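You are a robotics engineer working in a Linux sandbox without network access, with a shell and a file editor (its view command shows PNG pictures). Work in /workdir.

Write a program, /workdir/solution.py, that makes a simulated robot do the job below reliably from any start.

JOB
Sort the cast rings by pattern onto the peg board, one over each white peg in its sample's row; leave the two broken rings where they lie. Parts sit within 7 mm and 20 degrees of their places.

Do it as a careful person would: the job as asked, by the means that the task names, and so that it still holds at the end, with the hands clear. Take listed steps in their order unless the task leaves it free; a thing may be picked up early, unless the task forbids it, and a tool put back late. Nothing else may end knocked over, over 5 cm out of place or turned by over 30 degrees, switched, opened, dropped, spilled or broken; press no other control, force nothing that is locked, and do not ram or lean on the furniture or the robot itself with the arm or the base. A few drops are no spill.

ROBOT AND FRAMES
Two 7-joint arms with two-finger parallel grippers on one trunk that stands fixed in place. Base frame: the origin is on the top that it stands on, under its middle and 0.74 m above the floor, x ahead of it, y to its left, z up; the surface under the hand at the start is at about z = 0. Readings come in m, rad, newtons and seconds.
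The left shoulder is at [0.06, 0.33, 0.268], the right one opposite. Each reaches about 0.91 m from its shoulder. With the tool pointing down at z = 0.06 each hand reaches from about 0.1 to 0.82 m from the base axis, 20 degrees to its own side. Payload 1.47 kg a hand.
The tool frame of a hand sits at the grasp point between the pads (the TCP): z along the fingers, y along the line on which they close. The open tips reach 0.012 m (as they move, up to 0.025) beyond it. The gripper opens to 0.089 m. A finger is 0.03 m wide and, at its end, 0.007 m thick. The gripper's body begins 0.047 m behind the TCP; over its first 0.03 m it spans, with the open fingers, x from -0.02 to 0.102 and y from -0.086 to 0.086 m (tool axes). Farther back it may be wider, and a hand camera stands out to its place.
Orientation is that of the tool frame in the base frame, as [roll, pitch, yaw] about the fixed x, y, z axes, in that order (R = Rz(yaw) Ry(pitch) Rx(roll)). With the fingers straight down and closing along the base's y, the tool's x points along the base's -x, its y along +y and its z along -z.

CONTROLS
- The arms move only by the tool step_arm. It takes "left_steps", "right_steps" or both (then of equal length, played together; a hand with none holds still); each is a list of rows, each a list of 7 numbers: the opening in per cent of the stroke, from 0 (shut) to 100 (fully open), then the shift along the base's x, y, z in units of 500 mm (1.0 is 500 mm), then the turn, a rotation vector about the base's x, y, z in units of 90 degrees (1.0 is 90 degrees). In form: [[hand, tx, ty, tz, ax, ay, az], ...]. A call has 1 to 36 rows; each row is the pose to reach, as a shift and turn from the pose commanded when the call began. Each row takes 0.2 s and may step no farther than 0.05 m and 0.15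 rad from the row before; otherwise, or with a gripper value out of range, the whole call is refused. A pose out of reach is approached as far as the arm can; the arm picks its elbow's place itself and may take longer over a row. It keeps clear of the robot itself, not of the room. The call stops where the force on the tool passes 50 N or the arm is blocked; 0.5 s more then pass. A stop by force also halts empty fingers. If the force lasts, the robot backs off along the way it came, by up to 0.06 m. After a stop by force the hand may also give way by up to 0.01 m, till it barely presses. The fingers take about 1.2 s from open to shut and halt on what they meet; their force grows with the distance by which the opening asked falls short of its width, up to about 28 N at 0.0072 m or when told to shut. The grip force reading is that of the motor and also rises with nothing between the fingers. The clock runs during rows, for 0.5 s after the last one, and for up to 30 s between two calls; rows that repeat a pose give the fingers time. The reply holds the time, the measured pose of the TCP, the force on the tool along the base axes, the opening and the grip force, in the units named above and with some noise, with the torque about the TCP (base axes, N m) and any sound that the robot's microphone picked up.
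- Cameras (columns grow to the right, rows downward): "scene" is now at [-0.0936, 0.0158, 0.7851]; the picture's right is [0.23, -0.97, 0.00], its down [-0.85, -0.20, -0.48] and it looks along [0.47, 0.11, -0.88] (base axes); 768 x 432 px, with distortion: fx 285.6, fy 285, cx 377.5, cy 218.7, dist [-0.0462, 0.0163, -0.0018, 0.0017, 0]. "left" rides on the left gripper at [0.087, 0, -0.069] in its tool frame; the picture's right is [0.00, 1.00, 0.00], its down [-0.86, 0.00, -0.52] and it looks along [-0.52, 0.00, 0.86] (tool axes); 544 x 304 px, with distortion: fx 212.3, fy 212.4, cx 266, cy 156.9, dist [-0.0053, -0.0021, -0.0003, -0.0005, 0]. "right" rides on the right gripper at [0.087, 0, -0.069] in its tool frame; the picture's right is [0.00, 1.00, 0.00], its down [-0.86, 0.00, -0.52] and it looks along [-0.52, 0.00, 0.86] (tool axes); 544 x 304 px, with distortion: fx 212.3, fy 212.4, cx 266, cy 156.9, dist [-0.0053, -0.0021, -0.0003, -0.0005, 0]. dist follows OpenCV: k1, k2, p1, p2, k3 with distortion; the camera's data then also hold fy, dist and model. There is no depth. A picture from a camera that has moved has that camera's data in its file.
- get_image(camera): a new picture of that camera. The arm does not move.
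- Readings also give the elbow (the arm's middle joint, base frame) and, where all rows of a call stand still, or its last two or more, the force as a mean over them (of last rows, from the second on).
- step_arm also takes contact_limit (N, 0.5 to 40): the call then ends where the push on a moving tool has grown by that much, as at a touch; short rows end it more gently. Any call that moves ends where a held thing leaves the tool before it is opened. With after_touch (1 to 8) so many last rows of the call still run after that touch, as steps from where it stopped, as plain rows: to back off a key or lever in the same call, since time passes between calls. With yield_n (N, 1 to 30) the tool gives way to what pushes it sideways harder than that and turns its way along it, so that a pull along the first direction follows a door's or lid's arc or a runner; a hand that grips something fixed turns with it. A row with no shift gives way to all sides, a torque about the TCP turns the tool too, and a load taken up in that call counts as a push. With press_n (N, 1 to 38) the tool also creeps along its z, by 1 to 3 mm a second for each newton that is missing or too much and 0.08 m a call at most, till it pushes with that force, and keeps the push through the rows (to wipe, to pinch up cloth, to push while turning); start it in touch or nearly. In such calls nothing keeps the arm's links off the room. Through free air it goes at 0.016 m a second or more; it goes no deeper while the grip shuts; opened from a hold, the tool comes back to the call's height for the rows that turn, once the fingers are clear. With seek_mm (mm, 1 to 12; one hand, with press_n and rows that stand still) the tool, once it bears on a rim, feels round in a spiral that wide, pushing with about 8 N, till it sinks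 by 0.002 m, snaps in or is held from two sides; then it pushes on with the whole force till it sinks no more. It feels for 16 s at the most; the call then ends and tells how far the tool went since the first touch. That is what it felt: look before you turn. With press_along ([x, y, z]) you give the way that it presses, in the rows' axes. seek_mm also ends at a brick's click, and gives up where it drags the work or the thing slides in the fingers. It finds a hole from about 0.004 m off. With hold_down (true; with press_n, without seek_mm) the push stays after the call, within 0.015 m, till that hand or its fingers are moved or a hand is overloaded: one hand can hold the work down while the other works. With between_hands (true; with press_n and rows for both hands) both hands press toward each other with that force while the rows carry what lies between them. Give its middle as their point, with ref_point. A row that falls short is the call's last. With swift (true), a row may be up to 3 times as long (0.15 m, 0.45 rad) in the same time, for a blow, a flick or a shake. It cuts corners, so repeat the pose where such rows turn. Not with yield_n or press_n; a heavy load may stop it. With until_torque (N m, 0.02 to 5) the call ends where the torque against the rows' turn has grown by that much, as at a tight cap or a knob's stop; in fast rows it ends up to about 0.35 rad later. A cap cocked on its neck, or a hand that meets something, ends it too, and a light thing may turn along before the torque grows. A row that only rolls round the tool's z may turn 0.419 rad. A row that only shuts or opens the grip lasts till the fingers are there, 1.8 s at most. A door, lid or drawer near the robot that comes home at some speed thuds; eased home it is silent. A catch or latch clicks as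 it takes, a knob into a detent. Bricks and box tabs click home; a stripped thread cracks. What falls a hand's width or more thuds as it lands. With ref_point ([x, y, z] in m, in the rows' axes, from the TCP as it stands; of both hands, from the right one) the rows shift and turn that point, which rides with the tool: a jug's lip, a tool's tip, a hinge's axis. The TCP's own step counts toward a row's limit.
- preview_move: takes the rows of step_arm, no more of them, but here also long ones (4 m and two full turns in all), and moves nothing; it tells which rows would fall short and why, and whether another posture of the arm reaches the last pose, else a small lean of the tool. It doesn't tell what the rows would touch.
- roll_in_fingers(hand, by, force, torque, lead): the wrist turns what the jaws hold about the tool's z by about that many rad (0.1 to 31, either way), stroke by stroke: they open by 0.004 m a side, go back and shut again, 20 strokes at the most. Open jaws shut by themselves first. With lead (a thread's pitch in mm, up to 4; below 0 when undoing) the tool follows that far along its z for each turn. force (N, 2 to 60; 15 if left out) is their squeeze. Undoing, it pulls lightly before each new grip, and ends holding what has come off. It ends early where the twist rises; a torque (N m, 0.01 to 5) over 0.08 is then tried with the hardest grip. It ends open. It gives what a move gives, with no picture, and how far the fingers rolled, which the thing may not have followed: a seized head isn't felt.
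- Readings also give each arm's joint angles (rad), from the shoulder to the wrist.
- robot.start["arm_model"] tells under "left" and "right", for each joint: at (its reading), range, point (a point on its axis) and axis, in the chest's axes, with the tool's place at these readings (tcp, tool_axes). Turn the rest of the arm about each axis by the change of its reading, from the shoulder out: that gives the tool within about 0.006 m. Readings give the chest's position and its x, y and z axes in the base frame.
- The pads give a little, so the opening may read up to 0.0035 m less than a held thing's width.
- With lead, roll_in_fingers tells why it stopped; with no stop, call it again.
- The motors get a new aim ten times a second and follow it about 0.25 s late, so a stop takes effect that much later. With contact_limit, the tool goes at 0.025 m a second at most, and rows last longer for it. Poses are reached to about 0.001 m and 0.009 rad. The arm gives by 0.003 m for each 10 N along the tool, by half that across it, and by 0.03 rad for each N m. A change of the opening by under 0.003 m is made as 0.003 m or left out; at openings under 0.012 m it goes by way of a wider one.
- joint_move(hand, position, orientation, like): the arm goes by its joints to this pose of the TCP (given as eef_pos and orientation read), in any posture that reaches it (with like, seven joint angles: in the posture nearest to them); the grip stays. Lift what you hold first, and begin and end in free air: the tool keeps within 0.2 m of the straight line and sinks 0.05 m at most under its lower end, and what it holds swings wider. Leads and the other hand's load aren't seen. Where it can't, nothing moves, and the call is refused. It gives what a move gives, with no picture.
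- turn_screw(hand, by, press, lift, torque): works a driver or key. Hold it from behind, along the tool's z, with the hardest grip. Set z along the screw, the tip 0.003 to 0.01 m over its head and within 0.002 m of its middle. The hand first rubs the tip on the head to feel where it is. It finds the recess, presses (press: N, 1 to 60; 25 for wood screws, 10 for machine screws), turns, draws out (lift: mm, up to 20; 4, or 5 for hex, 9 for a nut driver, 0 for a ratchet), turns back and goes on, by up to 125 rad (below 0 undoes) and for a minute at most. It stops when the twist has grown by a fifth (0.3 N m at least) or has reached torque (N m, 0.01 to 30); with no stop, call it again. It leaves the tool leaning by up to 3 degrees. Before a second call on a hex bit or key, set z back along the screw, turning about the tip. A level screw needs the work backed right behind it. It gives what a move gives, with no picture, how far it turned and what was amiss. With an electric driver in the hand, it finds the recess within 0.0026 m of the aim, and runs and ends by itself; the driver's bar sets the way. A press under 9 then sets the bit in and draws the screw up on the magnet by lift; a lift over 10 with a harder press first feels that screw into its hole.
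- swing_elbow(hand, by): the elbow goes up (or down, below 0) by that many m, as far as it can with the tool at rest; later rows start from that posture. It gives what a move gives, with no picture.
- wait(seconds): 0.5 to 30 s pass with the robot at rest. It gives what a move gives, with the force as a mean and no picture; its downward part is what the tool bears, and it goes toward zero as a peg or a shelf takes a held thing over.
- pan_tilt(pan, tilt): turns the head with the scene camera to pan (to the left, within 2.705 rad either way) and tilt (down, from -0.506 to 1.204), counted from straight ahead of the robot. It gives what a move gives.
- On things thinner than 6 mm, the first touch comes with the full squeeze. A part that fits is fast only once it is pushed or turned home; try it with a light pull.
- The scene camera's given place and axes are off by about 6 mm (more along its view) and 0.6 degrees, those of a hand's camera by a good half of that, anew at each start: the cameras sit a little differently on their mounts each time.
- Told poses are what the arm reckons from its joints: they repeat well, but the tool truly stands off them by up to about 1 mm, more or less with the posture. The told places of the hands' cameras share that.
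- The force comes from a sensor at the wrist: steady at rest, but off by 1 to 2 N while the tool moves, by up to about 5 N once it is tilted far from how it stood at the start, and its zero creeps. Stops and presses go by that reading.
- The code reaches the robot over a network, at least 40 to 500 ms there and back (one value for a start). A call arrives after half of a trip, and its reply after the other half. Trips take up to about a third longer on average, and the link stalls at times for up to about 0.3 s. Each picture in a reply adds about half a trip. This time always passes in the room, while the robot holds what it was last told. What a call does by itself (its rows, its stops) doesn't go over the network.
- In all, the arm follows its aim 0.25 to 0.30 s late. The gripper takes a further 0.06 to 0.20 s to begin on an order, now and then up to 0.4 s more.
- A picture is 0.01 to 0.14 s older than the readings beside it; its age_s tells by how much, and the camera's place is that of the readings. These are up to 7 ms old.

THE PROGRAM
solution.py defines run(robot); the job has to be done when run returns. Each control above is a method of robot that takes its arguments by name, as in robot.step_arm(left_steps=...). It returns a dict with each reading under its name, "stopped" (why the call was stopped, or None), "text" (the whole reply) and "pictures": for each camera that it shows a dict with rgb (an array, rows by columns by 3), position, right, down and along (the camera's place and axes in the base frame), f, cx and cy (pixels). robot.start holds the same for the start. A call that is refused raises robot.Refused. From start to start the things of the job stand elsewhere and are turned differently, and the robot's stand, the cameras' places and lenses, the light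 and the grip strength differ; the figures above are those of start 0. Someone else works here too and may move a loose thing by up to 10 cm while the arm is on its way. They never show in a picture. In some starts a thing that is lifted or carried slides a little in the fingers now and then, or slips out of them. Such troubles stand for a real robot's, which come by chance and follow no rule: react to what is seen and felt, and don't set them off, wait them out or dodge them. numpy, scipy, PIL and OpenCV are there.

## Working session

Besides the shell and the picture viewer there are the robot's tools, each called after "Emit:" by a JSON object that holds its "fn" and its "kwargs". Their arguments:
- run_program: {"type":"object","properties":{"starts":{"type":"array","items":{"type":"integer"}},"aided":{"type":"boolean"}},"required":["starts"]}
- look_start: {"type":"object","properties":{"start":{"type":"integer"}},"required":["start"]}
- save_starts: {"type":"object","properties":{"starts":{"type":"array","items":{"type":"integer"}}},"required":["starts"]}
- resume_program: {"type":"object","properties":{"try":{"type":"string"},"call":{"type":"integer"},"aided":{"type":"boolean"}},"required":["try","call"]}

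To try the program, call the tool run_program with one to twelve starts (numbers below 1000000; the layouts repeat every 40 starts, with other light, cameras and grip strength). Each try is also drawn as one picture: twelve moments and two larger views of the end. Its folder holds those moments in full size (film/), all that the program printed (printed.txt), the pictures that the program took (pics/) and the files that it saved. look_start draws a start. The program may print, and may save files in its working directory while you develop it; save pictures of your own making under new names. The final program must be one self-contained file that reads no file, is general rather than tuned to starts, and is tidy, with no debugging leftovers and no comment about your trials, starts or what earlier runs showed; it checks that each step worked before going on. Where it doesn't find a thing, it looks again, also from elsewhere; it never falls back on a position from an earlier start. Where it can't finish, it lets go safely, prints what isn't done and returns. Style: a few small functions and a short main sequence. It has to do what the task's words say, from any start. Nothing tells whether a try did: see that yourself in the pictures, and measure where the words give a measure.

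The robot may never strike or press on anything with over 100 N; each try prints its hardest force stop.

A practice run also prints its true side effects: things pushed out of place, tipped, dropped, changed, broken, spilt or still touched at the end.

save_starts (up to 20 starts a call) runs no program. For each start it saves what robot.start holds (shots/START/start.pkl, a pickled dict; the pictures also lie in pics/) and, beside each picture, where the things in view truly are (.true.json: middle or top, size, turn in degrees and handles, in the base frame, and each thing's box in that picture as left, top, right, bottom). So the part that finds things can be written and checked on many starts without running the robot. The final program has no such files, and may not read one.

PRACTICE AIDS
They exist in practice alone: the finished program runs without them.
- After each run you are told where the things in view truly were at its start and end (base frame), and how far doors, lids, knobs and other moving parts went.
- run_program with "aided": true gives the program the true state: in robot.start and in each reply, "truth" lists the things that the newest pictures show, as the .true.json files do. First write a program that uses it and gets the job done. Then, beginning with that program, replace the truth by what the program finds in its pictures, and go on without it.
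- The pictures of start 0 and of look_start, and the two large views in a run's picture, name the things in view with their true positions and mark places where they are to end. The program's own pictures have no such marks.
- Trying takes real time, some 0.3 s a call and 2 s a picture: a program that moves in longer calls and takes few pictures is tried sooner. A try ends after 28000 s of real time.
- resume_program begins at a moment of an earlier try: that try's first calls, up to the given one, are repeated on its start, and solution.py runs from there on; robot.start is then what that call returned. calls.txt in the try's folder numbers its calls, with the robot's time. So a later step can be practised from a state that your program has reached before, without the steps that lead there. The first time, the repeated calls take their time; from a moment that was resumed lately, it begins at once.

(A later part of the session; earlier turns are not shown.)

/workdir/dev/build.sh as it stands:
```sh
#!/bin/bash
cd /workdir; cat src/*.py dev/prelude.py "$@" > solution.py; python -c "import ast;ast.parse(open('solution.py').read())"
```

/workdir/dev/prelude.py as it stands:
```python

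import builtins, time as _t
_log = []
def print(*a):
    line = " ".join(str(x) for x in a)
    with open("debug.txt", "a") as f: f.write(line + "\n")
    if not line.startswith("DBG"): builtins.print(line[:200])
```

Emit:
{"fn": "run_program", "kwargs": {"starts": [20,21,22,23,24,25,26,27,28,29]}}

```text
start 20: the program ran to its end; ended at 1123 s after 563 calls; force stops 0; side effects: none; picture: runs/032_start20/film.png
truly, at the start (base frame, m): cast band ring middle [0.413, 0.268, 0.003], turned -43.0 degrees; cast band ring middle [0.057, 0.198, 0.003], turned 151.0 degrees; cast band ring middle [0.16, 0.103, 0.003], turned 73.0 degrees; cast band ring middle [0.37, 0.221, 0.003], turned -1.0 degrees; cast band ring middle [0.436, 0.188, 0.003], turned -29.0 degrees; cast signet ring middle [0.245, 0.147, 0.003], turned -168.0 degrees; cast signet ring middle [0.411, -0.415, 0.003], turned 52.0 degrees; cast signet ring middle [0.301, -0.375, 0.003], turned -3.0 degrees; cast signet ring middle [0.504, -0.306, 0.003], turned -55.0 degrees; cast signet ring middle [0.319, 0.186, 0.003], turned -123.0 degrees; cast ribbed ring middle [0.192, 0.053, 0.004], turned 1.0 degrees; cast ribbed ring middle [0.363, -0.263, 0.004], turned 132.0 degrees; cast ribbed ring middle [0.428, 0.139, 0.004], turned -125.0 degrees; cast ribbed ring middle [0.174, -0.297, 0.004], turned 148.0 degrees; cast ribbed ring middle [0.381, -0.322, 0.004], turned -47.0 degrees; cast oval ring middle [0.181, -0.239, 0.006], turned -112.0 degrees
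truly, at the end (base frame, m): cast band ring middle [0.404, -0.146, 0.017], turned -180.0 degrees; cast band ring middle [0.401, -0.188, 0.017], turned -180.0 degrees; cast band ring middle [0.404, -0.102, 0.017], turned -178.0 degrees; cast signet ring middle [0.352, -0.102, 0.017], turned 180.0 degrees; cast signet ring middle [0.351, -0.188, 0.017], turned 179.0 degrees; cast signet ring middle [0.351, -0.145, 0.017], turned -180.0 degrees; cast signet ring middle [0.354, -0.06, 0.017], turned 180.0 degrees; cast ribbed ring middle [0.307, -0.016, 0.018], turned -175.0 degrees; cast ribbed ring middle [0.305, -0.188, 0.018], turned -180.0 degrees; cast ribbed ring middle [0.307, -0.06, 0.018], turned -180.0 degrees; cast ribbed ring middle [0.306, -0.101, 0.018], turned 176.0 degrees; cast ribbed ring middle [0.304, -0.145, 0.018], turned -180.0 degrees; cast oval ring middle [0.256, -0.102, 0.02], turned -179.0 degrees; cast oval ring middle [0.257, -0.188, 0.02], turned 179.0 degrees; cast oval ring middle [0.257, -0.144, 0.02], turned -179.0 degrees; cast oval ring middle [0.257, -0.016, 0.02], turned 175.0 degrees
band: 5 of 5 rings on their pegs
signet: 5 of 5 rings on their pegs
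ribbed: 5 of 5 rings on their pegs
oval: 5 of 5 rings on their pegs

start 21: the program ran to its end; ended at 1009 s after 554 calls; force stops 0; side effects: none; picture: runs/032_start21/film.png
truly, at the start (base frame, m): cast band ring middle [0.496, 0.377, 0.003], turned -29.0 degrees; cast band ring middle [0.349, 0.322, 0.003], turned 92.0 degrees; cast band ring middle [0.157, 0.224, 0.003], turned -90.0 degrees; cast band ring middle [0.407, 0.294, 0.003], turned 6.0 degrees; cast band ring middle [0.54, 0.264, 0.003], turned 80.0 degrees; cast signet ring middle [0.187, 0.128, 0.003], turned -172.0 degrees; cast signet ring middle [0.501, -0.317, 0.003], turned 70.0 degrees; cast signet ring middle [0.315, -0.263, 0.003], turned -33.0 degrees; cast signet ring middle [0.432, -0.325, 0.003], turned -101.0 degrees; cast signet ring middle [0.342, 0.206, 0.003], turned -112.0 degrees; cast ribbed ring middle [0.246, 0.141, 0.004], turned 5.0 degrees; cast ribbed ring middle [0.42, -0.212, 0.004], turned 133.0 degrees; cast ribbed ring middle [0.472, 0.181, 0.004], turned -128.0 degrees; cast ribbed ring middle [0.189, -0.309, 0.004], turned -150.0 degrees; cast ribbed ring middle [0.421, -0.263, 0.004], turned -64.0 degrees; cast oval ring middle [0.245, -0.219, 0.006], turned -132.0 degrees
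truly, at the end (base frame, m): cast band ring middle [0.454, -0.096, 0.017], turned 179.0 degrees; cast band ring middle [0.451, -0.053, 0.017], turned 180.0 degrees; cast band ring middle [0.454, -0.139, 0.017], turned -179.0 degrees; cast band ring middle [0.452, 0.033, 0.017], turned 179.0 degrees; cast band ring middle [0.452, -0.01, 0.017], turned -180.0 degrees; cast signet ring middle [0.403, -0.138, 0.017], turned 180.0 degrees; cast signet ring middle [0.402, -0.095, 0.017], turned 180.0 degrees; cast signet ring middle [0.404, 0.032, 0.017], turned 180.0 degrees; cast ribbed ring middle [0.355, 0.033, 0.018], turned 179.0 degrees; cast ribbed ring middle [0.355, -0.137, 0.018], turned 178.0 degrees; cast ribbed ring middle [0.356, -0.01, 0.018], turned -179.0 degrees; cast ribbed ring middle [0.355, -0.052, 0.018], turned 178.0 degrees; cast ribbed ring middle [0.355, -0.095, 0.018], turned 178.0 degrees; cast oval ring middle [0.308, -0.053, 0.02], turned 179.0 degrees; cast oval ring middle [0.307, -0.096, 0.02], turned -180.0 degrees; cast oval ring middle [0.308, -0.137, 0.02], turned -178.0 degrees
band: 5 of 5 rings on their pegs
signet: 5 of 5 rings on their pegs
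ribbed: 5 of 5 rings on their pegs
oval: 5 of 5 rings on their pegs

start 22: the program ran to its end; ended at 1245 s after 697 calls; force stops 0; side effects: none; picture: runs/032_start22/film.png
truly, at the start (base frame, m): cast band ring middle [0.38, 0.341, 0.003], turned 117.0 degrees; cast band ring middle [0.258, 0.372, 0.003], turned -139.0 degrees; cast band ring middle [0.095, 0.239, 0.003], turned -109.0 degrees; cast band ring middle [0.217, 0.272, 0.003], turned 42.0 degrees; cast band ring middle [0.461, 0.269, 0.003], turned 136.0 degrees; cast signet ring middle [0.184, 0.223, 0.003], turned -173.0 degrees; cast signet ring middle [0.405, -0.347, 0.003], turned 61.0 degrees; cast signet ring middle [0.217, -0.356, 0.003], turned -29.0 degrees; cast signet ring middle [0.408, -0.297, 0.003], turned -34.0 degrees; cast signet ring middle [0.146, 0.168, 0.003], turned -105.0 degrees; cast ribbed ring middle [0.145, 0.095, 0.004], turned -6.0 degrees; cast ribbed ring middle [0.314, -0.207, 0.004], turned 122.0 degrees; cast ribbed ring middle [0.364, 0.204, 0.004], turned -128.0 degrees; cast ribbed ring middle [0.075, -0.223, 0.004], turned -164.0 degrees; cast ribbed ring middle [0.327, -0.265, 0.004], turned -45.0 degrees; cast oval ring middle [0.17, -0.211, 0.006], turned -101.0 degrees
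truly, at the end (base frame, m): cast band ring middle [0.35, 0.035, 0.017], turned 179.0 degrees; cast band ring middle [0.353, -0.096, 0.017], turned 180.0 degrees; cast band ring middle [0.351, -0.139, 0.017], turned -179.0 degrees; cast band ring middle [0.351, -0.053, 0.017], turned 135.0 degrees; cast band ring middle [0.351, -0.009, 0.017], turned -179.0 degrees; cast signet ring middle [0.303, 0.033, 0.017], turned 180.0 degrees; cast signet ring middle [0.302, -0.095, 0.017], turned 179.0 degrees; cast signet ring middle [0.302, -0.052, 0.017], turned 180.0 degrees; cast signet ring middle [0.303, -0.139, 0.017], turned -179.0 degrees; cast signet ring middle [0.302, -0.01, 0.017], turned -180.0 degrees; cast ribbed ring middle [0.255, 0.033, 0.018], turned -179.0 degrees; cast ribbed ring middle [0.255, -0.138, 0.018], turned -177.0 degrees; cast ribbed ring middle [0.254, -0.01, 0.018], turned 180.0 degrees; cast ribbed ring middle [0.256, -0.052, 0.018], turned 180.0 degrees; cast ribbed ring middle [0.256, -0.095, 0.018], turned -178.0 degrees; cast oval ring middle [0.207, -0.052, 0.02], turned 178.0 degrees
band: 5 of 5 rings on their pegs
signet: 5 of 5 rings on their pegs
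ribbed: 5 of 5 rings on their pegs
oval: 5 of 5 rings on their pegs

start 23: the program ran to its end; ended at 860 s after 526 calls; force stops 0; side effects: none; picture: runs/032_start23/film.png
truly, at the start (base frame, m): cast band ring middle [0.503, 0.303, 0.003], turned -128.0 degrees; cast band ring middle [0.353, 0.341, 0.003], turned 74.0 degrees; cast band ring middle [0.305, 0.28, 0.003], turned -37.0 degrees; cast band ring middle [0.435, 0.27, 0.003], turned -1.0 degrees; cast band ring middle [0.554, 0.301, 0.003], turned -15.0 degrees; cast signet ring middle [0.358, 0.194, 0.003], turned -168.0 degrees; cast signet ring middle [0.536, -0.272, 0.003], turned 59.0 degrees; cast signet ring middle [0.229, -0.261, 0.003], turned -17.0 degrees; cast signet ring middle [0.491, -0.314, 0.003], turned -96.0 degrees; cast signet ring middle [0.38, 0.277, 0.003], turned -146.0 degrees; cast ribbed ring middle [0.224, 0.104, 0.004], turned 30.0 degrees; cast ribbed ring middle [0.418, -0.209, 0.004], turned 135.0 degrees; cast ribbed ring middle [0.471, 0.215, 0.004], turned -133.0 degrees; cast ribbed ring middle [0.197, -0.321, 0.004], turned -148.0 degrees; cast ribbed ring middle [0.44, -0.275, 0.004], turned -39.0 degrees; cast oval ring middle [0.213, -0.167, 0.006], turned -168.0 degrees
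truly, at the end (base frame, m): cast band ring middle [0.451, -0.052, 0.017], turned 180.0 degrees; cast band ring middle [0.451, -0.138, 0.017], turned -180.0 degrees; cast band ring middle [0.45, -0.009, 0.017], turned -180.0 degrees; cast band ring middle [0.45, -0.095, 0.017], turned -180.0 degrees; cast signet ring middle [0.402, 0.035, 0.017], turned -180.0 degrees; cast signet ring middle [0.4, -0.138, 0.017], turned -178.0 degrees; cast ribbed ring middle [0.354, 0.035, 0.018], turned 180.0 degrees; cast ribbed ring middle [0.355, -0.139, 0.018], turned 179.0 degrees; cast ribbed ring middle [0.355, -0.009, 0.018], turned -176.0 degrees; cast ribbed ring middle [0.355, -0.054, 0.018], turned 180.0 degrees; cast ribbed ring middle [0.354, -0.096, 0.018], turned -175.0 degrees; cast oval ring middle [0.307, -0.094, 0.02], turned -179.0 degrees; cast oval ring middle [0.306, -0.053, 0.02], turned 178.0 degrees; cast oval ring middle [0.307, -0.14, 0.02], turned -180.0 degrees; cast oval ring middle [0.307, -0.01, 0.02], turned -179.0 degrees; cast oval ring middle [0.306, 0.034, 0.02], turned 178.0 degrees
band: 5 of 5 rings on their pegs
signet: 5 of 5 rings on their pegs
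ribbed: 5 of 5 rings on their pegs
oval: 5 of 5 rings on their pegs

start 24: the program ran to its end; ended at 1036 s after 596 calls; force stops 0; side effects: none; picture: runs/032_start24/film.png
truly, at the start (base frame, m): cast band ring middle [0.483, 0.288, 0.003], turned -34.0 degrees; cast band ring middle [0.311, 0.348, 0.003], turned -172.0 degrees; cast band ring middle [0.181, 0.229, 0.003], turned -179.0 degrees; cast band ring middle [0.301, 0.273, 0.003], turned 14.0 degrees; cast band ring middle [0.55, 0.294, 0.003], turned 98.0 degrees; cast signet ring middle [0.412, -0.382, 0.003], turned 55.0 degrees; cast signet ring middle [0.478, -0.311, 0.003], turned -96.0 degrees; cast signet ring middle [0.492, 0.237, 0.003], turned -164.0 degrees; cast ribbed ring middle [0.353, 0.191, 0.004], turned 44.0 degrees; cast ribbed ring middle [0.393, -0.211, 0.004], turned 130.0 degrees; cast ribbed ring middle [0.468, 0.187, 0.004], turned -133.0 degrees; cast ribbed ring middle [0.296, -0.229, 0.004], turned 157.0 degrees; cast ribbed ring middle [0.414, -0.273, 0.004], turned -50.0 degrees; cast oval ring middle [0.21, -0.174, 0.006], turned -122.0 degrees; cast oval ring middle [0.465, -0.199, 0.006], turned -179.0 degrees; cast oval ring middle [0.401, -0.329, 0.006], turned -165.0 degrees
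truly, at the end (base frame, m): cast band ring middle [0.451, -0.009, 0.017], turned 180.0 degrees; cast band ring middle [0.452, -0.095, 0.017], turned 178.0 degrees; cast band ring middle [0.451, -0.137, 0.017], turned 180.0 degrees; cast band ring middle [0.453, -0.052, 0.017], turned 179.0 degrees; cast ribbed ring middle [0.356, 0.034, 0.018], turned -178.0 degrees; cast ribbed ring middle [0.354, -0.096, 0.018], turned 178.0 degrees; cast ribbed ring middle [0.355, -0.008, 0.018], turned -179.0 degrees; cast ribbed ring middle [0.355, -0.139, 0.018], turned 177.0 degrees; cast ribbed ring middle [0.355, -0.052, 0.018], turned -179.0 degrees; cast oval ring middle [0.306, -0.138, 0.02], turned -178.0 degrees; cast oval ring middle [0.307, -0.096, 0.02], turned -179.0 degrees; cast oval ring middle [0.307, -0.052, 0.02], turned 179.0 degrees; cast oval ring middle [0.306, -0.008, 0.02], turned -176.0 degrees; cast oval ring middle [0.307, 0.034, 0.02], turned 178.0 degrees; broken ring middle [0.366, -0.266, 0.004], turned 98.0 degrees; head insert middle [0.409, -0.468, 0.022], turned 0.0 degrees
band: 5 of 5 rings on their pegs
signet: 5 of 5 rings on their pegs
ribbed: 5 of 5 rings on their pegs
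oval: 5 of 5 rings on their pegs

start 25: the program ran to its end; ended at 1264 s after 683 calls; force stops 0; side effects: none; picture: runs/032_start25/film.png
truly, at the start (base frame, m): cast band ring middle [0.39, 0.293, 0.003], turned 35.0 degrees; cast band ring middle [0.129, 0.187, 0.003], turned 127.0 degrees; cast band ring middle [0.231, 0.238, 0.003], turned -73.0 degrees; cast band ring middle [0.402, 0.211, 0.003], turned 30.0 degrees; cast band ring middle [0.483, 0.194, 0.003], turned 175.0 degrees; cast signet ring middle [0.258, 0.131, 0.003], turned -161.0 degrees; cast signet ring middle [0.383, -0.405, 0.003], turned 65.0 degrees; cast signet ring middle [0.298, -0.38, 0.003], turned 5.0 degrees; cast signet ring middle [0.46, -0.339, 0.003], turned -46.0 degrees; cast signet ring middle [0.317, 0.198, 0.003], turned -150.0 degrees; cast ribbed ring middle [0.163, 0.056, 0.004], turned -19.0 degrees; cast ribbed ring middle [0.359, -0.264, 0.004], turned 131.0 degrees; cast ribbed ring middle [0.417, 0.147, 0.004], turned -142.0 degrees; cast ribbed ring middle [0.168, -0.347, 0.004], turned -178.0 degrees; cast ribbed ring middle [0.367, -0.35, 0.004], turned -53.0 degrees; cast oval ring middle [0.244, -0.314, 0.006], turned -162.0 degrees
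truly, at the end (base frame, m): cast band ring middle [0.401, -0.193, 0.017], turned -179.0 degrees; cast band ring middle [0.4, -0.148, 0.017], turned -180.0 degrees; cast band ring middle [0.402, -0.104, 0.017], turned -180.0 degrees; cast band ring middle [0.4, -0.018, 0.017], turned 179.0 degrees; cast band ring middle [0.4, -0.062, 0.017], turned 180.0 degrees; cast signet ring middle [0.352, -0.019, 0.017], turned 176.0 degrees; cast signet ring middle [0.352, -0.147, 0.017], turned 180.0 degrees; cast signet ring middle [0.353, -0.19, 0.017], turned 180.0 degrees; cast signet ring middle [0.353, -0.105, 0.017], turned -180.0 degrees; cast signet ring middle [0.352, -0.062, 0.017], turned -179.0 degrees; cast ribbed ring middle [0.304, -0.019, 0.018], turned -173.0 degrees; cast ribbed ring middle [0.305, -0.191, 0.018], turned 179.0 degrees; cast ribbed ring middle [0.305, -0.062, 0.018], turned -180.0 degrees; cast ribbed ring middle [0.306, -0.105, 0.018], turned 178.0 degrees; cast ribbed ring middle [0.305, -0.148, 0.018], turned 180.0 degrees; cast oval ring middle [0.257, -0.105, 0.02], turned 176.0 degrees
Looking again: the ring met something on its way down.
Looking again: the fingers have hold of the board.
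Looking again: the ring met something on its way down.
band: 5 of 5 rings on their pegs
signet: 5 of 5 rings on their pegs
ribbed: 5 of 5 rings on their pegs
oval: 5 of 5 rings on their pegs

start 26: the program ran to its end; ended at 1302 s after 644 calls; force stops 0; side effects: none; picture: runs/032_start26/film.png
truly, at the start (base frame, m): cast band ring middle [0.478, 0.333, 0.003], turned -22.0 degrees; cast band ring middle [0.117, 0.228, 0.003], turned 161.0 degrees; cast band ring middle [0.198, 0.198, 0.003], turned 154.0 degrees; cast band ring middle [0.345, 0.194, 0.003], turned 25.0 degrees; cast band ring middle [0.423, 0.314, 0.003], turned 97.0 degrees; cast signet ring middle [0.317, 0.238, 0.003], turned 180.0 degrees; cast signet ring middle [0.555, -0.246, 0.003], turned 90.0 degrees; cast signet ring middle [0.268, -0.341, 0.003], turned -43.0 degrees; cast signet ring middle [0.497, -0.303, 0.003], turned -57.0 degrees; cast signet ring middle [0.458, 0.247, 0.003], turned -132.0 degrees; cast ribbed ring middle [0.229, 0.12, 0.004], turned 31.0 degrees; cast ribbed ring middle [0.441, -0.216, 0.004], turned 129.0 degrees; cast ribbed ring middle [0.471, 0.177, 0.004], turned -112.0 degrees; cast ribbed ring middle [0.163, -0.316, 0.004], turned 155.0 degrees; cast ribbed ring middle [0.423, -0.298, 0.004], turned -49.0 degrees; cast oval ring middle [0.283, -0.259, 0.006], turned -146.0 degrees
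truly, at the end (base frame, m): cast band ring middle [0.451, -0.052, 0.017], turned -180.0 degrees; cast band ring middle [0.451, -0.138, 0.017], turned -180.0 degrees; cast band ring middle [0.452, -0.095, 0.017], turned 179.0 degrees; cast band ring middle [0.45, 0.034, 0.017], turned 180.0 degrees; cast band ring middle [0.451, -0.009, 0.017], turned 178.0 degrees; cast ribbed ring middle [0.354, 0.033, 0.018], turned 180.0 degrees; cast ribbed ring middle [0.355, -0.138, 0.018], turned -178.0 degrees; cast ribbed ring middle [0.355, -0.01, 0.018], turned -178.0 degrees; cast ribbed ring middle [0.355, -0.052, 0.018], turned 178.0 degrees; cast ribbed ring middle [0.356, -0.095, 0.018], turned -179.0 degrees; cast oval ring middle [0.308, -0.138, 0.02], turned 179.0 degrees; cast oval ring middle [0.307, -0.052, 0.02], turned -179.0 degrees; cast oval ring middle [0.308, -0.095, 0.02], turned 177.0 degrees; cast oval ring middle [0.307, 0.033, 0.02], turned -179.0 degrees; cast oval ring middle [0.308, -0.01, 0.02], turned -178.0 degrees; broken ring middle [0.366, -0.266, 0.004], turned 98.0 degrees
Looking again: the ring met something on its way down.
band: 5 of 5 rings on their pegs
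signet: 5 of 5 rings on their pegs
ribbed: 5 of 5 rings on their pegs
oval: 5 of 5 rings on their pegs

start 27: the program ran to its end; ended at 1119 s after 654 calls; force stops 0; side effects: none; picture: runs/032_start27/film.png
truly, at the start (base frame, m): cast band ring middle [0.309, 0.275, 0.003], turned -161.0 degrees; cast band ring middle [0.164, 0.285, 0.003], turned -70.0 degrees; cast band ring middle [0.076, 0.092, 0.003], turned 178.0 degrees; cast band ring middle [0.39, 0.194, 0.003], turned 12.0 degrees; cast band ring middle [0.451, 0.203, 0.003], turned -57.0 degrees; cast signet ring middle [0.16, 0.1, 0.003], turned -143.0 degrees; cast signet ring middle [0.402, -0.42, 0.003], turned 114.0 degrees; cast signet ring middle [0.181, -0.353, 0.003], turned -35.0 degrees; cast signet ring middle [0.435, -0.318, 0.003], turned -99.0 degrees; cast signet ring middle [0.249, 0.182, 0.003], turned -157.0 degrees; cast ribbed ring middle [0.296, 0.13, 0.004], turned 18.0 degrees; cast ribbed ring middle [0.365, -0.254, 0.004], turned 143.0 degrees; cast ribbed ring middle [0.407, 0.131, 0.004], turned -119.0 degrees; cast ribbed ring middle [0.104, -0.249, 0.004], turned 175.0 degrees; cast ribbed ring middle [0.353, -0.366, 0.004], turned -38.0 degrees; cast oval ring middle [0.176, -0.303, 0.006], turned -118.0 degrees
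truly, at the end (base frame, m): cast band ring middle [0.401, -0.103, 0.017], turned -179.0 degrees; cast band ring middle [0.402, -0.19, 0.017], turned 178.0 degrees; cast band ring middle [0.402, -0.06, 0.017], turned -179.0 degrees; cast band ring middle [0.4, -0.017, 0.017], turned 179.0 degrees; cast band ring middle [0.401, -0.146, 0.017], turned 178.0 degrees; cast signet ring middle [0.352, -0.061, 0.017], turned 179.0 degrees; cast signet ring middle [0.352, -0.103, 0.017], turned -180.0 degrees; cast signet ring middle [0.353, -0.146, 0.017], turned -177.0 degrees; cast signet ring middle [0.354, -0.189, 0.017], turned 178.0 degrees; cast signet ring middle [0.351, -0.017, 0.017], turned 178.0 degrees; cast ribbed ring middle [0.304, -0.017, 0.018], turned 179.0 degrees; cast ribbed ring middle [0.305, -0.189, 0.018], turned -176.0 degrees; cast ribbed ring middle [0.305, -0.059, 0.018], turned -176.0 degrees; cast ribbed ring middle [0.305, -0.103, 0.018], turned 177.0 degrees; cast ribbed ring middle [0.306, -0.146, 0.018], turned -179.0 degrees; cast oval ring middle [0.258, -0.103, 0.02], turned 177.0 degrees
band: 5 of 5 rings on their pegs
signet: 5 of 5 rings on their pegs
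ribbed: 5 of 5 rings on their pegs
oval: 5 of 5 rings on their pegs

start 28: the program ran to its end; ended at 1484 s after 719 calls; force stops 0; side effects: none; picture: runs/032_start28/film.png
truly, at the start (base frame, m): cast band ring middle [0.362, 0.312, 0.003], turned -114.0 degrees; cast band ring middle [0.043, 0.153, 0.003], turned 111.0 degrees; cast band ring middle [0.014, 0.095, 0.003], turned 14.0 degrees; cast band ring middle [0.26, 0.296, 0.003], turned 8.0 degrees; cast band ring middle [0.465, 0.25, 0.003], turned 11.0 degrees; cast signet ring middle [0.097, 0.082, 0.003], turned -161.0 degrees; cast signet ring middle [0.452, -0.282, 0.003], turned 96.0 degrees; cast signet ring middle [0.245, -0.344, 0.003], turned -33.0 degrees; cast signet ring middle [0.369, -0.325, 0.003], turned -57.0 degrees; cast signet ring middle [0.149, 0.263, 0.003], turned -161.0 degrees; cast ribbed ring middle [0.135, 0.175, 0.004], turned 16.0 degrees; cast ribbed ring middle [0.32, -0.211, 0.004], turned 135.0 degrees; cast ribbed ring middle [0.35, 0.197, 0.004], turned -127.0 degrees; cast ribbed ring middle [0.162, -0.303, 0.004], turned 161.0 degrees; cast ribbed ring middle [0.313, -0.28, 0.004], turned -53.0 degrees; cast oval ring middle [0.079, -0.238, 0.006], turned -150.0 degrees
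truly, at the end (base frame, m): cast band ring middle [0.351, -0.096, 0.017], turned -180.0 degrees; cast band ring middle [0.35, -0.14, 0.017], turned 179.0 degrees; cast band ring middle [0.349, -0.052, 0.017], turned -179.0 degrees; cast band ring middle [0.35, -0.008, 0.017], turned 179.0 degrees; cast signet ring middle [0.302, 0.034, 0.017], turned -180.0 degrees; cast signet ring middle [0.301, -0.053, 0.017], turned 180.0 degrees; cast signet ring middle [0.301, -0.096, 0.017], turned 180.0 degrees; cast signet ring middle [0.302, -0.138, 0.017], turned -176.0 degrees; cast signet ring middle [0.301, -0.008, 0.017], turned -180.0 degrees; cast ribbed ring middle [0.253, -0.009, 0.018], turned -178.0 degrees; cast ribbed ring middle [0.254, -0.139, 0.018], turned 175.0 degrees; cast ribbed ring middle [0.254, 0.035, 0.018], turned -180.0 degrees; cast ribbed ring middle [0.254, -0.053, 0.018], turned 179.0 degrees; cast ribbed ring middle [0.254, -0.096, 0.018], turned -179.0 degrees; cast oval ring middle [0.208, -0.053, 0.02], turned -178.0 degrees; cast oval ring middle [0.206, -0.096, 0.02], turned 179.0 degrees
band: 5 of 5 rings on their pegs
signet: 5 of 5 rings on their pegs
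ribbed: 5 of 5 rings on their pegs
oval: 5 of 5 rings on their pegs

start 29: the program ran to its end; ended at 993 s after 559 calls; force stops 0; side effects: none; picture: runs/032_start29/film.png
truly, at the start (base frame, m): cast band ring middle [0.479, 0.311, 0.003], turned -30.0 degrees; cast band ring middle [0.393, 0.332, 0.003], turned 82.0 degrees; cast band ring middle [0.232, 0.246, 0.003], turned -137.0 degrees; cast band ring middle [0.489, 0.251, 0.003], turned 71.0 degrees; cast band ring middle [0.543, 0.246, 0.003], turned 51.0 degrees; cast signet ring middle [0.221, 0.114, 0.003], turned -168.0 degrees; cast signet ring middle [0.545, -0.254, 0.003], turned 50.0 degrees; cast signet ring middle [0.454, -0.317, 0.003], turned -93.0 degrees; cast signet ring middle [0.288, 0.207, 0.003], turned -133.0 degrees; cast ribbed ring middle [0.338, 0.187, 0.004], turned 18.0 degrees; cast ribbed ring middle [0.396, -0.21, 0.004], turned 137.0 degrees; cast ribbed ring middle [0.483, 0.199, 0.004], turned -146.0 degrees; cast ribbed ring middle [0.298, -0.209, 0.004], turned -146.0 degrees; cast ribbed ring middle [0.44, -0.269, 0.004], turned -57.0 degrees; cast oval ring middle [0.296, -0.264, 0.006], turned -136.0 degrees; cast oval ring middle [0.451, -0.199, 0.006], turned -159.0 degrees
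truly, at the end (base frame, m): cast band ring middle [0.452, -0.053, 0.017], turned 180.0 degrees; cast band ring middle [0.451, -0.139, 0.017], turned 179.0 degrees; cast band ring middle [0.451, -0.096, 0.017], turned -179.0 degrees; cast ribbed ring middle [0.354, 0.033, 0.018], turned -179.0 degrees; cast ribbed ring middle [0.356, -0.095, 0.018], turned -180.0 degrees; cast ribbed ring middle [0.356, -0.01, 0.018], turned -180.0 degrees; cast ribbed ring middle [0.353, -0.138, 0.018], turned -179.0 degrees; cast ribbed ring middle [0.355, -0.052, 0.018], turned -177.0 degrees; cast oval ring middle [0.307, -0.138, 0.02], turned -180.0 degrees; cast oval ring middle [0.307, -0.095, 0.02], turned 180.0 degrees; cast oval ring middle [0.307, -0.051, 0.02], turned -179.0 degrees; cast oval ring middle [0.307, -0.01, 0.02], turned -179.0 degrees; cast oval ring middle [0.306, 0.033, 0.02], turned 180.0 degrees; broken ring middle [0.366, -0.266, 0.004], turned 98.0 degrees; head insert middle [0.409, -0.468, 0.022], turned 0.0 degrees; broken ring middle [0.347, -0.209, 0.004], turned 103.0 degrees
band: 5 of 5 rings on their pegs
signet: 5 of 5 rings on their pegs
ribbed: 5 of 5 rings on their pegs
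oval: 5 of 5 rings on their pegs
```

```bash
cd /workdir; cat dev/sim.py dev/heads.py dev/lib.py | head -120; ls runs/032_start22 runs/032_start22/pics | head -20; cat runs/032_start22/printed.txt
```

```text
# kinematic stand-in for planner tests
from lib import *
import re
from scipy.spatial.transform import Rotation
class Bot:
    Refused=KeyError
    def __init__(s,i): s.start=mock(i).start; s.n=0; s.dist=0
    def reply(s,a,q):
        p,R=a.pose_of(q)
        return {f'{a.side}_eef_pos':p,f'{a.side}_joint angles':q,f'{a.side}_grip_width':0.022,f'{a.side}_orientation':Rotation.from_matrix(R).as_euler('xyz'),'stopped':None}
    def joint_move(s,hand,position,like,orientation):
        a=s.w.arms[hand=='right']; s.n+=1; s.dist+=np.abs(a.posture-like).max()
        return s.reply(a,np.array(like))
def pics(run): return sorted(glob.glob(run+'/pics/*.png'),key=lambda f:int(os.path.basename(f).split('_')[0]))
def world(i,run=None,n=22):
    b=Bot(i%40); w=S.World(b); b.w=w
    th={tuple(t['centre']):t for f in glob.glob(f'/workdir/shots/{i%40}/pics/*.true.json') for t in json.load(open(f))['things']}
    w.rings=[S.Ring(np.array([*c[:2],0]),np.radians(t['yaw']),t['name'].split()[1]) for c,t in th.items()]
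    if run:
        log=open(run+'/debug.txt').read(); fs=pics(run)
        w.board=S.Board(np.array(re.search(r'DBG board \[(.*?)\]',log).group(1).split(),float))
        sc=[S.View(load(f),hand=False) for f in fs if 'scene' in f][:2]; err=S.spot_board(sc[1]).pose-w.board.pose
        for v in sc: v.place-=err*(1,1,0)
        w.room=S.Room(sc,w.board)
        for f in fs[4:n]: w.room.add(S.View(load(f)))
        w.room.measure()
        for m in re.finditer(r'DBG identify \[.*?\] (\w+) (0\.[789]\d?) .*\[(.*?)\]',log[:log.find('DBG take')]):
            p=np.array(m.group(3).split(),float)
            if all(np.linalg.norm(r.place-p[:3])>0.015 for r in w.rings): w.rings.append(S.Ring(p[:3],p[3],m.group(1)))
    else:
        v=S.View(b.start['pictures']['scene'],hand=False); w.board=S.spot_board(v); w.room=S.Room([v],w.board)
    for a in w.arms:
        a.swing(a.rest_posture,a.rest)
    return w
def calib(run):
    log=open(run+'/debug.txt').read(); ms=re.findall(r'DBG board \[(.*?)\] mount \[(.*?)\]',log)
    B=S.Board(np.mean([np.array(m[0].split(),float) for m in ms[:2]],0)); mount={'left':np.array(ms[0][1].split(),float)/1000,'right':np.array(ms[1][1].split(),float)/1000}
    return B,lambda f:S.View(load(f),mount['left' if 'left' in f else 'right'])
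from sim import *
import collections
err=collections.defaultdict(list)
for run in sorted(glob.glob('runs/01[3-9]_start*')+glob.glob('runs/0[2-9]*_start*')):
    if not os.path.exists(run+'/debug.txt'): continue
    if len(sys.argv)>1 and run[5:8]<sys.argv[1]: continue
    st=int(run.split('start')[-1])%40; log=open(run+'/debug.txt').read()
    if 'DBG take' not in log: continue
    th={tuple(t['centre']):t for f in glob.glob(f'/workdir/shots/{st}/pics/*.true.json') for t in json.load(open(f))['things']}
    last={}
    for m in re.finditer(r'DBG identify \[.*?\] (\w+) (0\.\d+) .*\[(.*?)\]',log[:log.index('DBG take')]):
        p=np.array(m.group(3).split(),float)
        for c,t in th.items():
            if np.hypot(c[0]-p[0],c[1]-p[1])<0.006: last[c]=(t,p,m.group(1))
    for c,(t,p,k) in last.items():
        kind=t['name'].split()[1]; e=np.degrees(S.wrap(p[3]-np.radians(t['yaw'])))
        if kind=='band': e=(e+22.5)%45-22.5 if 0 else e
        err[kind].append(e)
        if abs(e)>8 and kind in S.KINDS or k!=kind: print(run,c,kind,k,round(e))
for k,e in err.items(): print(k,len(e),np.round(np.percentile(np.abs(e),(50,90,100)),1))
import glob, pickle, json, sys, time, types, os
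sys.path.insert(0,'/workdir/dev')
import numpy as np, cv2
np.set_printoptions(precision=3,suppress=True,linewidth=200)
S=types.ModuleType('S'); sys.modules['S']=S
exec(compile(''.join(open(f).read() for f in sorted(glob.glob('/workdir/src/*.py'))),'all_src','exec'),S.__dict__)
from geo import load
def mock(i):
    return types.SimpleNamespace(start=pickle.load(open(f'/workdir/shots/{i}/start.pkl','rb')))
runs/032_start22:
calls.txt
film
film.png
pics
printed.txt
solution.py

runs/032_start22/pics:
000_left.json
000_left.png
000_right.json
000_right.png
000_scene.json
000_scene.png
008_scene.json
008_scene.png
011_left.json
011_left.png
013_left.json
band: 5 of 5 rings on their pegs
signet: 5 of 5 rings on their pegs
ribbed: 5 of 5 rings on their pegs
oval: 5 of 5 rings on their pegs
```

```bash
cd /workdir && dev/build.sh
```

```text
(no output)
```

Emit:
{"fn": "run_program", "kwargs": {"starts": [22,25,26]}}

```text
start 22: the program ran to its end; ended at 1273 s after 743 calls; force stops 0; side effects: none; picture: runs/033_start22/film.png
truly, at the start (base frame, m): cast band ring middle [0.38, 0.341, 0.003], turned 117.0 degrees; cast band ring middle [0.258, 0.372, 0.003], turned -139.0 degrees; cast band ring middle [0.095, 0.239, 0.003], turned -109.0 degrees; cast band ring middle [0.217, 0.272, 0.003], turned 42.0 degrees; cast band ring middle [0.461, 0.269, 0.003], turned 136.0 degrees; cast signet ring middle [0.184, 0.223, 0.003], turned -173.0 degrees; cast signet ring middle [0.405, -0.347, 0.003], turned 61.0 degrees; cast signet ring middle [0.217, -0.356, 0.003], turned -29.0 degrees; cast signet ring middle [0.408, -0.297, 0.003], turned -34.0 degrees; cast signet ring middle [0.146, 0.168, 0.003], turned -105.0 degrees; cast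 ribbed ring middle [0.145, 0.095, 0.004], turned -6.0 degrees; cast ribbed ring middle [0.314, -0.207, 0.004], turned 122.0 degrees; cast ribbed ring middle [0.364, 0.204, 0.004], turned -128.0 degrees; cast ribbed ring middle [0.075, -0.223, 0.004], turned -164.0 degrees; cast ribbed ring middle [0.327, -0.265, 0.004], turned -45.0 degrees; cast oval ring middle [0.17, -0.211, 0.006], turned -101.0 degrees
truly, at the end (base frame, m): cast band ring middle [0.351, 0.034, 0.017], turned 180.0 degrees; cast band ring middle [0.352, -0.053, 0.017], turned 179.0 degrees; cast band ring middle [0.352, -0.139, 0.017], turned 178.0 degrees; cast band ring middle [0.351, -0.095, 0.017], turned 178.0 degrees; cast band ring middle [0.351, -0.009, 0.017], turned 180.0 degrees; cast signet ring middle [0.303, 0.033, 0.017], turned 180.0 degrees; cast signet ring middle [0.302, -0.095, 0.017], turned -180.0 degrees; cast signet ring middle [0.303, -0.052, 0.017], turned -180.0 degrees; cast signet ring middle [0.302, -0.139, 0.017], turned -180.0 degrees; cast signet ring middle [0.301, -0.01, 0.017], turned -179.0 degrees; cast ribbed ring middle [0.254, 0.033, 0.018], turned -175.0 degrees; cast ribbed ring middle [0.256, -0.137, 0.018], turned -171.0 degrees; cast ribbed ring middle [0.256, -0.01, 0.018], turned -177.0 degrees; cast ribbed ring middle [0.255, -0.052, 0.018], turned 179.0 degrees; cast ribbed ring middle [0.256, -0.095, 0.018], turned 179.0 degrees; cast oval ring middle [0.208, -0.052, 0.02], turned -180.0 degrees
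Looking again: the ring met something on its way down.
band: 5 of 5 rings on their pegs
signet: 5 of 5 rings on their pegs
ribbed: 5 of 5 rings on their pegs
oval: 5 of 5 rings on their pegs

start 25: the program ran to its end; ended at 998 s after 552 calls; force stops 0; side effects: none; picture: runs/033_start25/film.png
truly, at the start (base frame, m): cast band ring middle [0.39, 0.293, 0.003], turned 35.0 degrees; cast band ring middle [0.129, 0.187, 0.003], turned 127.0 degrees; cast band ring middle [0.231, 0.238, 0.003], turned -73.0 degrees; cast band ring middle [0.402, 0.211, 0.003], turned 30.0 degrees; cast band ring middle [0.483, 0.194, 0.003], turned 175.0 degrees; cast signet ring middle [0.258, 0.131, 0.003], turned -161.0 degrees; cast signet ring middle [0.383, -0.405, 0.003], turned 65.0 degrees; cast signet ring middle [0.298, -0.38, 0.003], turned 5.0 degrees; cast signet ring middle [0.46, -0.339, 0.003], turned -46.0 degrees; cast signet ring middle [0.317, 0.198, 0.003], turned -150.0 degrees; cast ribbed ring middle [0.163, 0.056, 0.004], turned -19.0 degrees; cast ribbed ring middle [0.359, -0.264, 0.004], turned 131.0 degrees; cast ribbed ring middle [0.417, 0.147, 0.004], turned -142.0 degrees; cast ribbed ring middle [0.168, -0.347, 0.004], turned -178.0 degrees; cast ribbed ring middle [0.367, -0.35, 0.004], turned -53.0 degrees; cast oval ring middle [0.244, -0.314, 0.006], turned -162.0 degrees
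truly, at the end (base frame, m): cast band ring middle [0.4, -0.146, 0.017], turned 180.0 degrees; cast band ring middle [0.402, -0.188, 0.017], turned 180.0 degrees; cast band ring middle [0.402, -0.102, 0.017], turned -178.0 degrees; cast band ring middle [0.402, -0.016, 0.017], turned 180.0 degrees; cast band ring middle [0.401, -0.06, 0.017], turned 179.0 degrees; cast signet ring middle [0.353, -0.018, 0.017], turned -179.0 degrees; cast signet ring middle [0.352, -0.145, 0.017], turned 179.0 degrees; cast signet ring middle [0.354, -0.188, 0.017], turned 180.0 degrees; cast signet ring middle [0.354, -0.102, 0.017], turned 180.0 degrees; cast signet ring middle [0.353, -0.06, 0.017], turned -180.0 degrees; cast ribbed ring middle [0.305, -0.017, 0.018], turned -172.0 degrees; cast ribbed ring middle [0.305, -0.189, 0.018], turned 179.0 degrees; cast ribbed ring middle [0.306, -0.06, 0.018], turned -178.0 degrees; cast ribbed ring middle [0.306, -0.102, 0.018], turned 172.0 degrees; cast ribbed ring middle [0.307, -0.145, 0.018], turned -175.0 degrees; cast oval ring middle [0.259, -0.102, 0.02], turned 177.0 degrees
band: 5 of 5 rings on their pegs
signet: 5 of 5 rings on their pegs
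ribbed: 5 of 5 rings on their pegs
oval: 5 of 5 rings on their pegs

start 26: the program ran to its end; ended at 1275 s after 639 calls; force stops 0; side effects: none; picture: runs/033_start26/film.png
truly, at the start (base frame, m): cast band ring middle [0.478, 0.333, 0.003], turned -22.0 degrees; cast band ring middle [0.117, 0.228, 0.003], turned 161.0 degrees; cast band ring middle [0.198, 0.198, 0.003], turned 154.0 degrees; cast band ring middle [0.345, 0.194, 0.003], turned 25.0 degrees; cast band ring middle [0.423, 0.314, 0.003], turned 97.0 degrees; cast signet ring middle [0.317, 0.238, 0.003], turned 180.0 degrees; cast signet ring middle [0.555, -0.246, 0.003], turned 90.0 degrees; cast signet ring middle [0.268, -0.341, 0.003], turned -43.0 degrees; cast signet ring middle [0.497, -0.303, 0.003], turned -57.0 degrees; cast signet ring middle [0.458, 0.247, 0.003], turned -132.0 degrees; cast ribbed ring middle [0.229, 0.12, 0.004], turned 31.0 degrees; cast ribbed ring middle [0.441, -0.216, 0.004], turned 129.0 degrees; cast ribbed ring middle [0.471, 0.177, 0.004], turned -112.0 degrees; cast ribbed ring middle [0.163, -0.316, 0.004], turned 155.0 degrees; cast ribbed ring middle [0.423, -0.298, 0.004], turned -49.0 degrees; cast oval ring middle [0.283, -0.259, 0.006], turned -146.0 degrees
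truly, at the end (base frame, m): cast band ring middle [0.451, -0.009, 0.017], turned -180.0 degrees; cast band ring middle [0.451, -0.095, 0.017], turned 180.0 degrees; cast band ring middle [0.452, -0.052, 0.017], turned 179.0 degrees; cast band ring middle [0.452, -0.138, 0.017], turned 178.0 degrees; cast band ring middle [0.451, 0.034, 0.017], turned 179.0 degrees; cast signet ring middle [0.402, 0.035, 0.017], turned 175.0 degrees; cast signet ring middle [0.403, -0.095, 0.017], turned 180.0 degrees; cast signet ring middle [0.403, -0.052, 0.017], turned -178.0 degrees; cast signet ring middle [0.403, -0.138, 0.017], turned 180.0 degrees; cast signet ring middle [0.402, -0.009, 0.017], turned -180.0 degrees; cast ribbed ring middle [0.354, 0.034, 0.018], turned -178.0 degrees; cast ribbed ring middle [0.356, -0.138, 0.018], turned -177.0 degrees; cast ribbed ring middle [0.355, -0.009, 0.018], turned -177.0 degrees; cast ribbed ring middle [0.355, -0.052, 0.018], turned 177.0 degrees; cast ribbed ring middle [0.356, -0.095, 0.018], turned -180.0 degrees; cast oval ring middle [0.307, -0.138, 0.02], turned 180.0 degrees
Looking again: the ring met something on its way down.
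band: 5 of 5 rings on their pegs
signet: 5 of 5 rings on their pegs
ribbed: 5 of 5 rings on their pegs
oval: 5 of 5 rings on their pegs
```

```bash
cd /workdir && for s in 22 26; do echo == $s; grep -v "sweep\|walls" runs/033_start$s/debug.txt | grep -B16 -A8 "^Looking" | sed 's/stopped in row/row/; s/: the force on the tool changed by as much as was asked; the c\?//' | cut -c1-150; done; grep "band" runs/033_start22/debug.txt | cut -c1-140; python dev/heads.py 013 2>&1 | tail -30
```

```text
== 22
DBG aim (0, 1) [(0, 1), (0, 2), (1, 1)] [-0.7417  0.311  -0.7953  0.5036 -1.4462  0.7646] w 0.0231
DBG put band [0.1989 0.047  0.1   ]
DBG seated (0, 1) 1.0
DBG take left band [0.2708 0.2106 0.    ] 0 0.0 40
DBG last look 0.96 [ 0.4537 -0.132 ] 0.0
DBG width 0.0227
DBG aim (0, 2) [(0, 2), (0, 3), (0, 1)] [ 0.0455  0.038   0.0635  0.1442 -0.1393 -0.7722] w 0.0227
DBG stop row 11 (left hand) [ 0.3512 -0.0526  0.048 ] 0.0227
DBG stop row 3 (left hand) [ 0.3515 -0.0539  0.0513] 0.0227
DBG stop row 3 (left hand) [ 0.3504 -0.0527  0.0532] 0.0227
DBG stop row 5 (left hand) [ 0.3511 -0.0518  0.0478] 0.0227
DBG stop row 2 (left hand) [ 0.351  -0.0523  0.0509] 0.0227
DBG stop row 2 (left hand) [ 0.3498 -0.0536  0.0546] 0.0227
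DBG put band [-0.8901 -0.553  15.3   ]
DBG stop row 16 (left hand) [0.271  0.2108 0.0269] 0.0227
DBG put None [0.2    0.1929 1.6   ]
Looking again: the ring met something on its way down.
DBG scene board [ 0.2783 -0.0527  0.0003]
DBG board [ 0.2798 -0.0524 -0.0001] mount [] misfit 0.20698044169141383 [10, 10, 8, 12, 15, 15]
DBG identify [0.2708 0.2106 0.    ] band 0.97 signet 0.15 [0.2733 0.2119 0.     6.9972]
DBG take left band [0.1188 0.0599 0.    ] -272 0.2 40
DBG last look 0.95 [-0.9463 -0.7   ] 0.01
DBG width 0.0231
DBG posture off [1.152 0.028 0.154 2.492 0.244 0.75  0.803] [1.308  0.0222 0.     2.4987 0.2484 0.7459 0.8032]
DBG stop row 17 (left hand) [ 0.1157 -0.0289  0.0274] 0.0231
== 26
DBG identify [0.1972 0.198  0.    ] band 0.97 signet 0.23 [0.1971 0.1978 0.     8.9794]
DBG identify [0.229  0.1197 0.    ] ribbed 0.94 signet 0.12 [0.2283 0.1186 0.     0.5084]
DBG identify [0.1159 0.2283 0.    ] band 0.97 signet 0.15 [0.1163 0.2278 0.     9.0992]
DBG take left band [0.3439 0.194  0.    ] 0 0.0 40
DBG last look 0.96 [ 0.3099 -0.3729] 0.03
DBG width 0.0229
DBG aim (0, 0) [(0, 0), (0, 1), (1, 0)] [-0.0174 -0.1124  0.0998 -0.0422  0.3706 -0.0084] w 0.0229
DBG stop row 9 (left hand) [0.4519 0.034  0.0522] 0.0229
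DBG stop row 4 (left hand) [0.4514 0.034  0.0529] 0.0229
DBG stop row 3 (left hand) [0.4505 0.0339 0.0552] 0.0229
DBG stop row 6 (left hand) [0.452  0.0344 0.0474] 0.0229
DBG stop row 3 (left hand) [0.4518 0.0337 0.0511] 0.0229
DBG stop row 3 (left hand) [0.451  0.0329 0.054 ] 0.0229
DBG put band [-0.1936 -0.9412 14.7   ]
DBG stop row 16 (left hand) [0.3445 0.1938 0.0267] 0.0229
DBG put None [ 0.5899 -0.1995  1.4   ]
Looking again: the ring met something on its way down.
DBG scene board [ 0.3815 -0.0532  0.0142]
DBG posture off [ 0.613  0.049  0.23   2.241 -0.014  0.85  -0.735] [ 0.8414  0.0476  0.      2.2421  0.0001  0.8517 -0.7435]
DBG posture off [ 0.637  0.054  0.206  2.236 -0.012  0.859  0.834] [0.8417 0.0475 0.     2.2422 0.0001 0.8517 0.8276]
DBG board [ 0.3799 -0.052   0.0007] mount [] misfit 0.2379416431608945 [10, 10, 8, 12, 15, 15]
DBG identify [0.3439 0.194  0.    ] band 0.97 signet 0.17 [0.3457 0.1946 0.     6.7419]
DBG take left band [0.4222 0.3137 0.    ] 135 0.0 40
DBG last look 0.94 [ 0.3173 -0.0824] 0.13
DBG width 0.0232
DBG identify [ 0.311  -0.2047  0.    ] ribbed 0.93 band 0.13 [ 0.314  -0.2068  0.      2.0808]
DBG identify [ 0.4063 -0.2966  0.    ] signet 0.91 band 0.18 [ 0.4061 -0.2963  0.      5.6854]
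DBG identify [0.458  0.2687 0.    ] band 0.97 signet 0.12 [0.4599 0.2681 0.     8.6637]
DBG identify [0.3782 0.3413 0.    ] band 0.97 signet 0.12 [0.3789 0.3407 0.     8.3207]
DBG identify [0.2569 0.3716 0.    ] band 0.96 signet 0.16 [0.2576 0.3713 0.     3.8631]
DBG identify [0.2182 0.2671 0.    ] band 0.97 signet 0.11 [0.2163 0.2709 0.     7.0125]
DBG identify [0.0936 0.2394 0.    ] band 0.95 signet 0.14 [0.0953 0.2389 0.     4.386 ]
DBG identify [0.1447 0.1677 0.    ] signet 0.92 band 0.1 [0.1456 0.1686 0.     4.4124]
DBG take left band [0.2163 0.2709 0.    ] -358 0.4 40
DBG put band [0.3314 0.592  0.9322]
DBG identify [0.27 0.21 0.  ] band 0.96 signet 0.35 [0.2708 0.2106 0.     7.0088]
DBG take left band [0.0953 0.2389 0.    ] -315 0.55 100
DBG put band [0.5131 0.0235 0.7466]
DBG identify [0.12 0.06 0.  ] band 0.97 signet 0.14 [0.1188 0.0599 0.     5.1357]
DBG take left band [0.2576 0.3713 0.    ] -180 0.2 40
DBG put band [0.0321 0.0331 0.7183]
DBG identify [0.3  0.36 0.  ] band 0.97 signet 0.13 [0.301  0.3598 0.     3.8828]
DBG take left band [0.3789 0.3407 0.    ] 135 0.0 40
DBG put band [0.2878 0.147  0.1   ]
DBG take left band [0.4599 0.2681 0.    ] 90 0.0 40
DBG put band [0.1989 0.047  0.1   ]
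DBG take left band [0.2708 0.2106 0.    ] 0 0.0 40
DBG put band [-0.8901 -0.553  15.3   ]
DBG identify [0.2708 0.2106 0.    ] band 0.97 signet 0.15 [0.2733 0.2119 0.     6.9972]
DBG take left band [0.1188 0.0599 0.    ] -272 0.2 40
DBG put band [ 0.4631 -0.4335  0.6183]
DBG identify [ 0.12 -0.03  0.  ] band 0.95 signet 0.16 [ 0.1227 -0.0314  0.      4.4334]
DBG take left band [0.301  0.3598 0.    ] 0 0.0 40
DBG put band [ 0.5099 -0.253   0.    ]
DBG identify [0.3  0.24 0.  ] signet 0.96 band 0.09 [0.3004 0.24   0.     3.9683]
DBG identify [ 0.3 -0.3  0. ] signet 0.93 band 0.13 [ 0.301  -0.2994  0.      5.7709]
DBG identify [0.3 0.3 0. ] signet 0.95 band 0.12 [0.2998 0.2991 0.     5.1068]
DBG take left band [0.2733 0.2119 0.    ] 135 0.0 40
DBG put band [-0.179 -0.053  0.   ]
DBG take right band [ 0.1227 -0.0314  0.    ] 44 0.2 40
DBG put band [-0.052   0.3468  0.9183]
DBG identify [ 0.12 -0.09  0.  ] band 0.96 signet 0.15 [ 0.1207 -0.0902  0.      5.1843]
DBG take right band [ 0.1207 -0.0902  0.    ] 135 0.0 40
DBG put band [-0.301  -0.5076  0.    ]
band: 5 of 5 rings on their pegs
runs/014_start3 (0.151, -0.285, 0.004) ribbed signet 0
runs/014_start3 (0.345, -0.264, 0.004) ribbed ribbed 15
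runs/014_start3 (0.282, 0.383, 0.003) band band 45
runs/014_start3 (0.173, 0.042, 0.004) ribbed ribbed 8
runs/014_start4 (0.101, -0.195, 0.004) ribbed ribbed 9
runs/014_start4 (0.235, 0.188, 0.004) ribbed ribbed -9
runs/014_start7 (0.172, -0.335, 0.004) ribbed signet 11
runs/014_start7 (0.352, -0.257, 0.004) ribbed ribbed 14
runs/019_start4 (0.101, -0.195, 0.004) ribbed ribbed 10
runs/019_start9 (0.322, -0.213, 0.004) ribbed ribbed 11
runs/024_start12 (0.213, -0.236, 0.006) oval oval -10
runs/024_start12 (0.308, -0.351, 0.003) signet band -20
runs/024_start12 (0.184, 0.322, 0.003) band band 45
runs/029_start50 (0.221, 0.284, 0.003) band band 44
runs/029_start51 (0.232, 0.264, 0.003) band band -46
runs/031_start80 (0.339, 0.193, 0.004) ribbed broken 0
oval 59 [ 1.2  2.8 10.3]
ribbed 214 [ 2.   5.2 15. ]
signet 225 [ 0.8  3.2 19.7]
band 221 [ 0.5  1.2 45.7]
```

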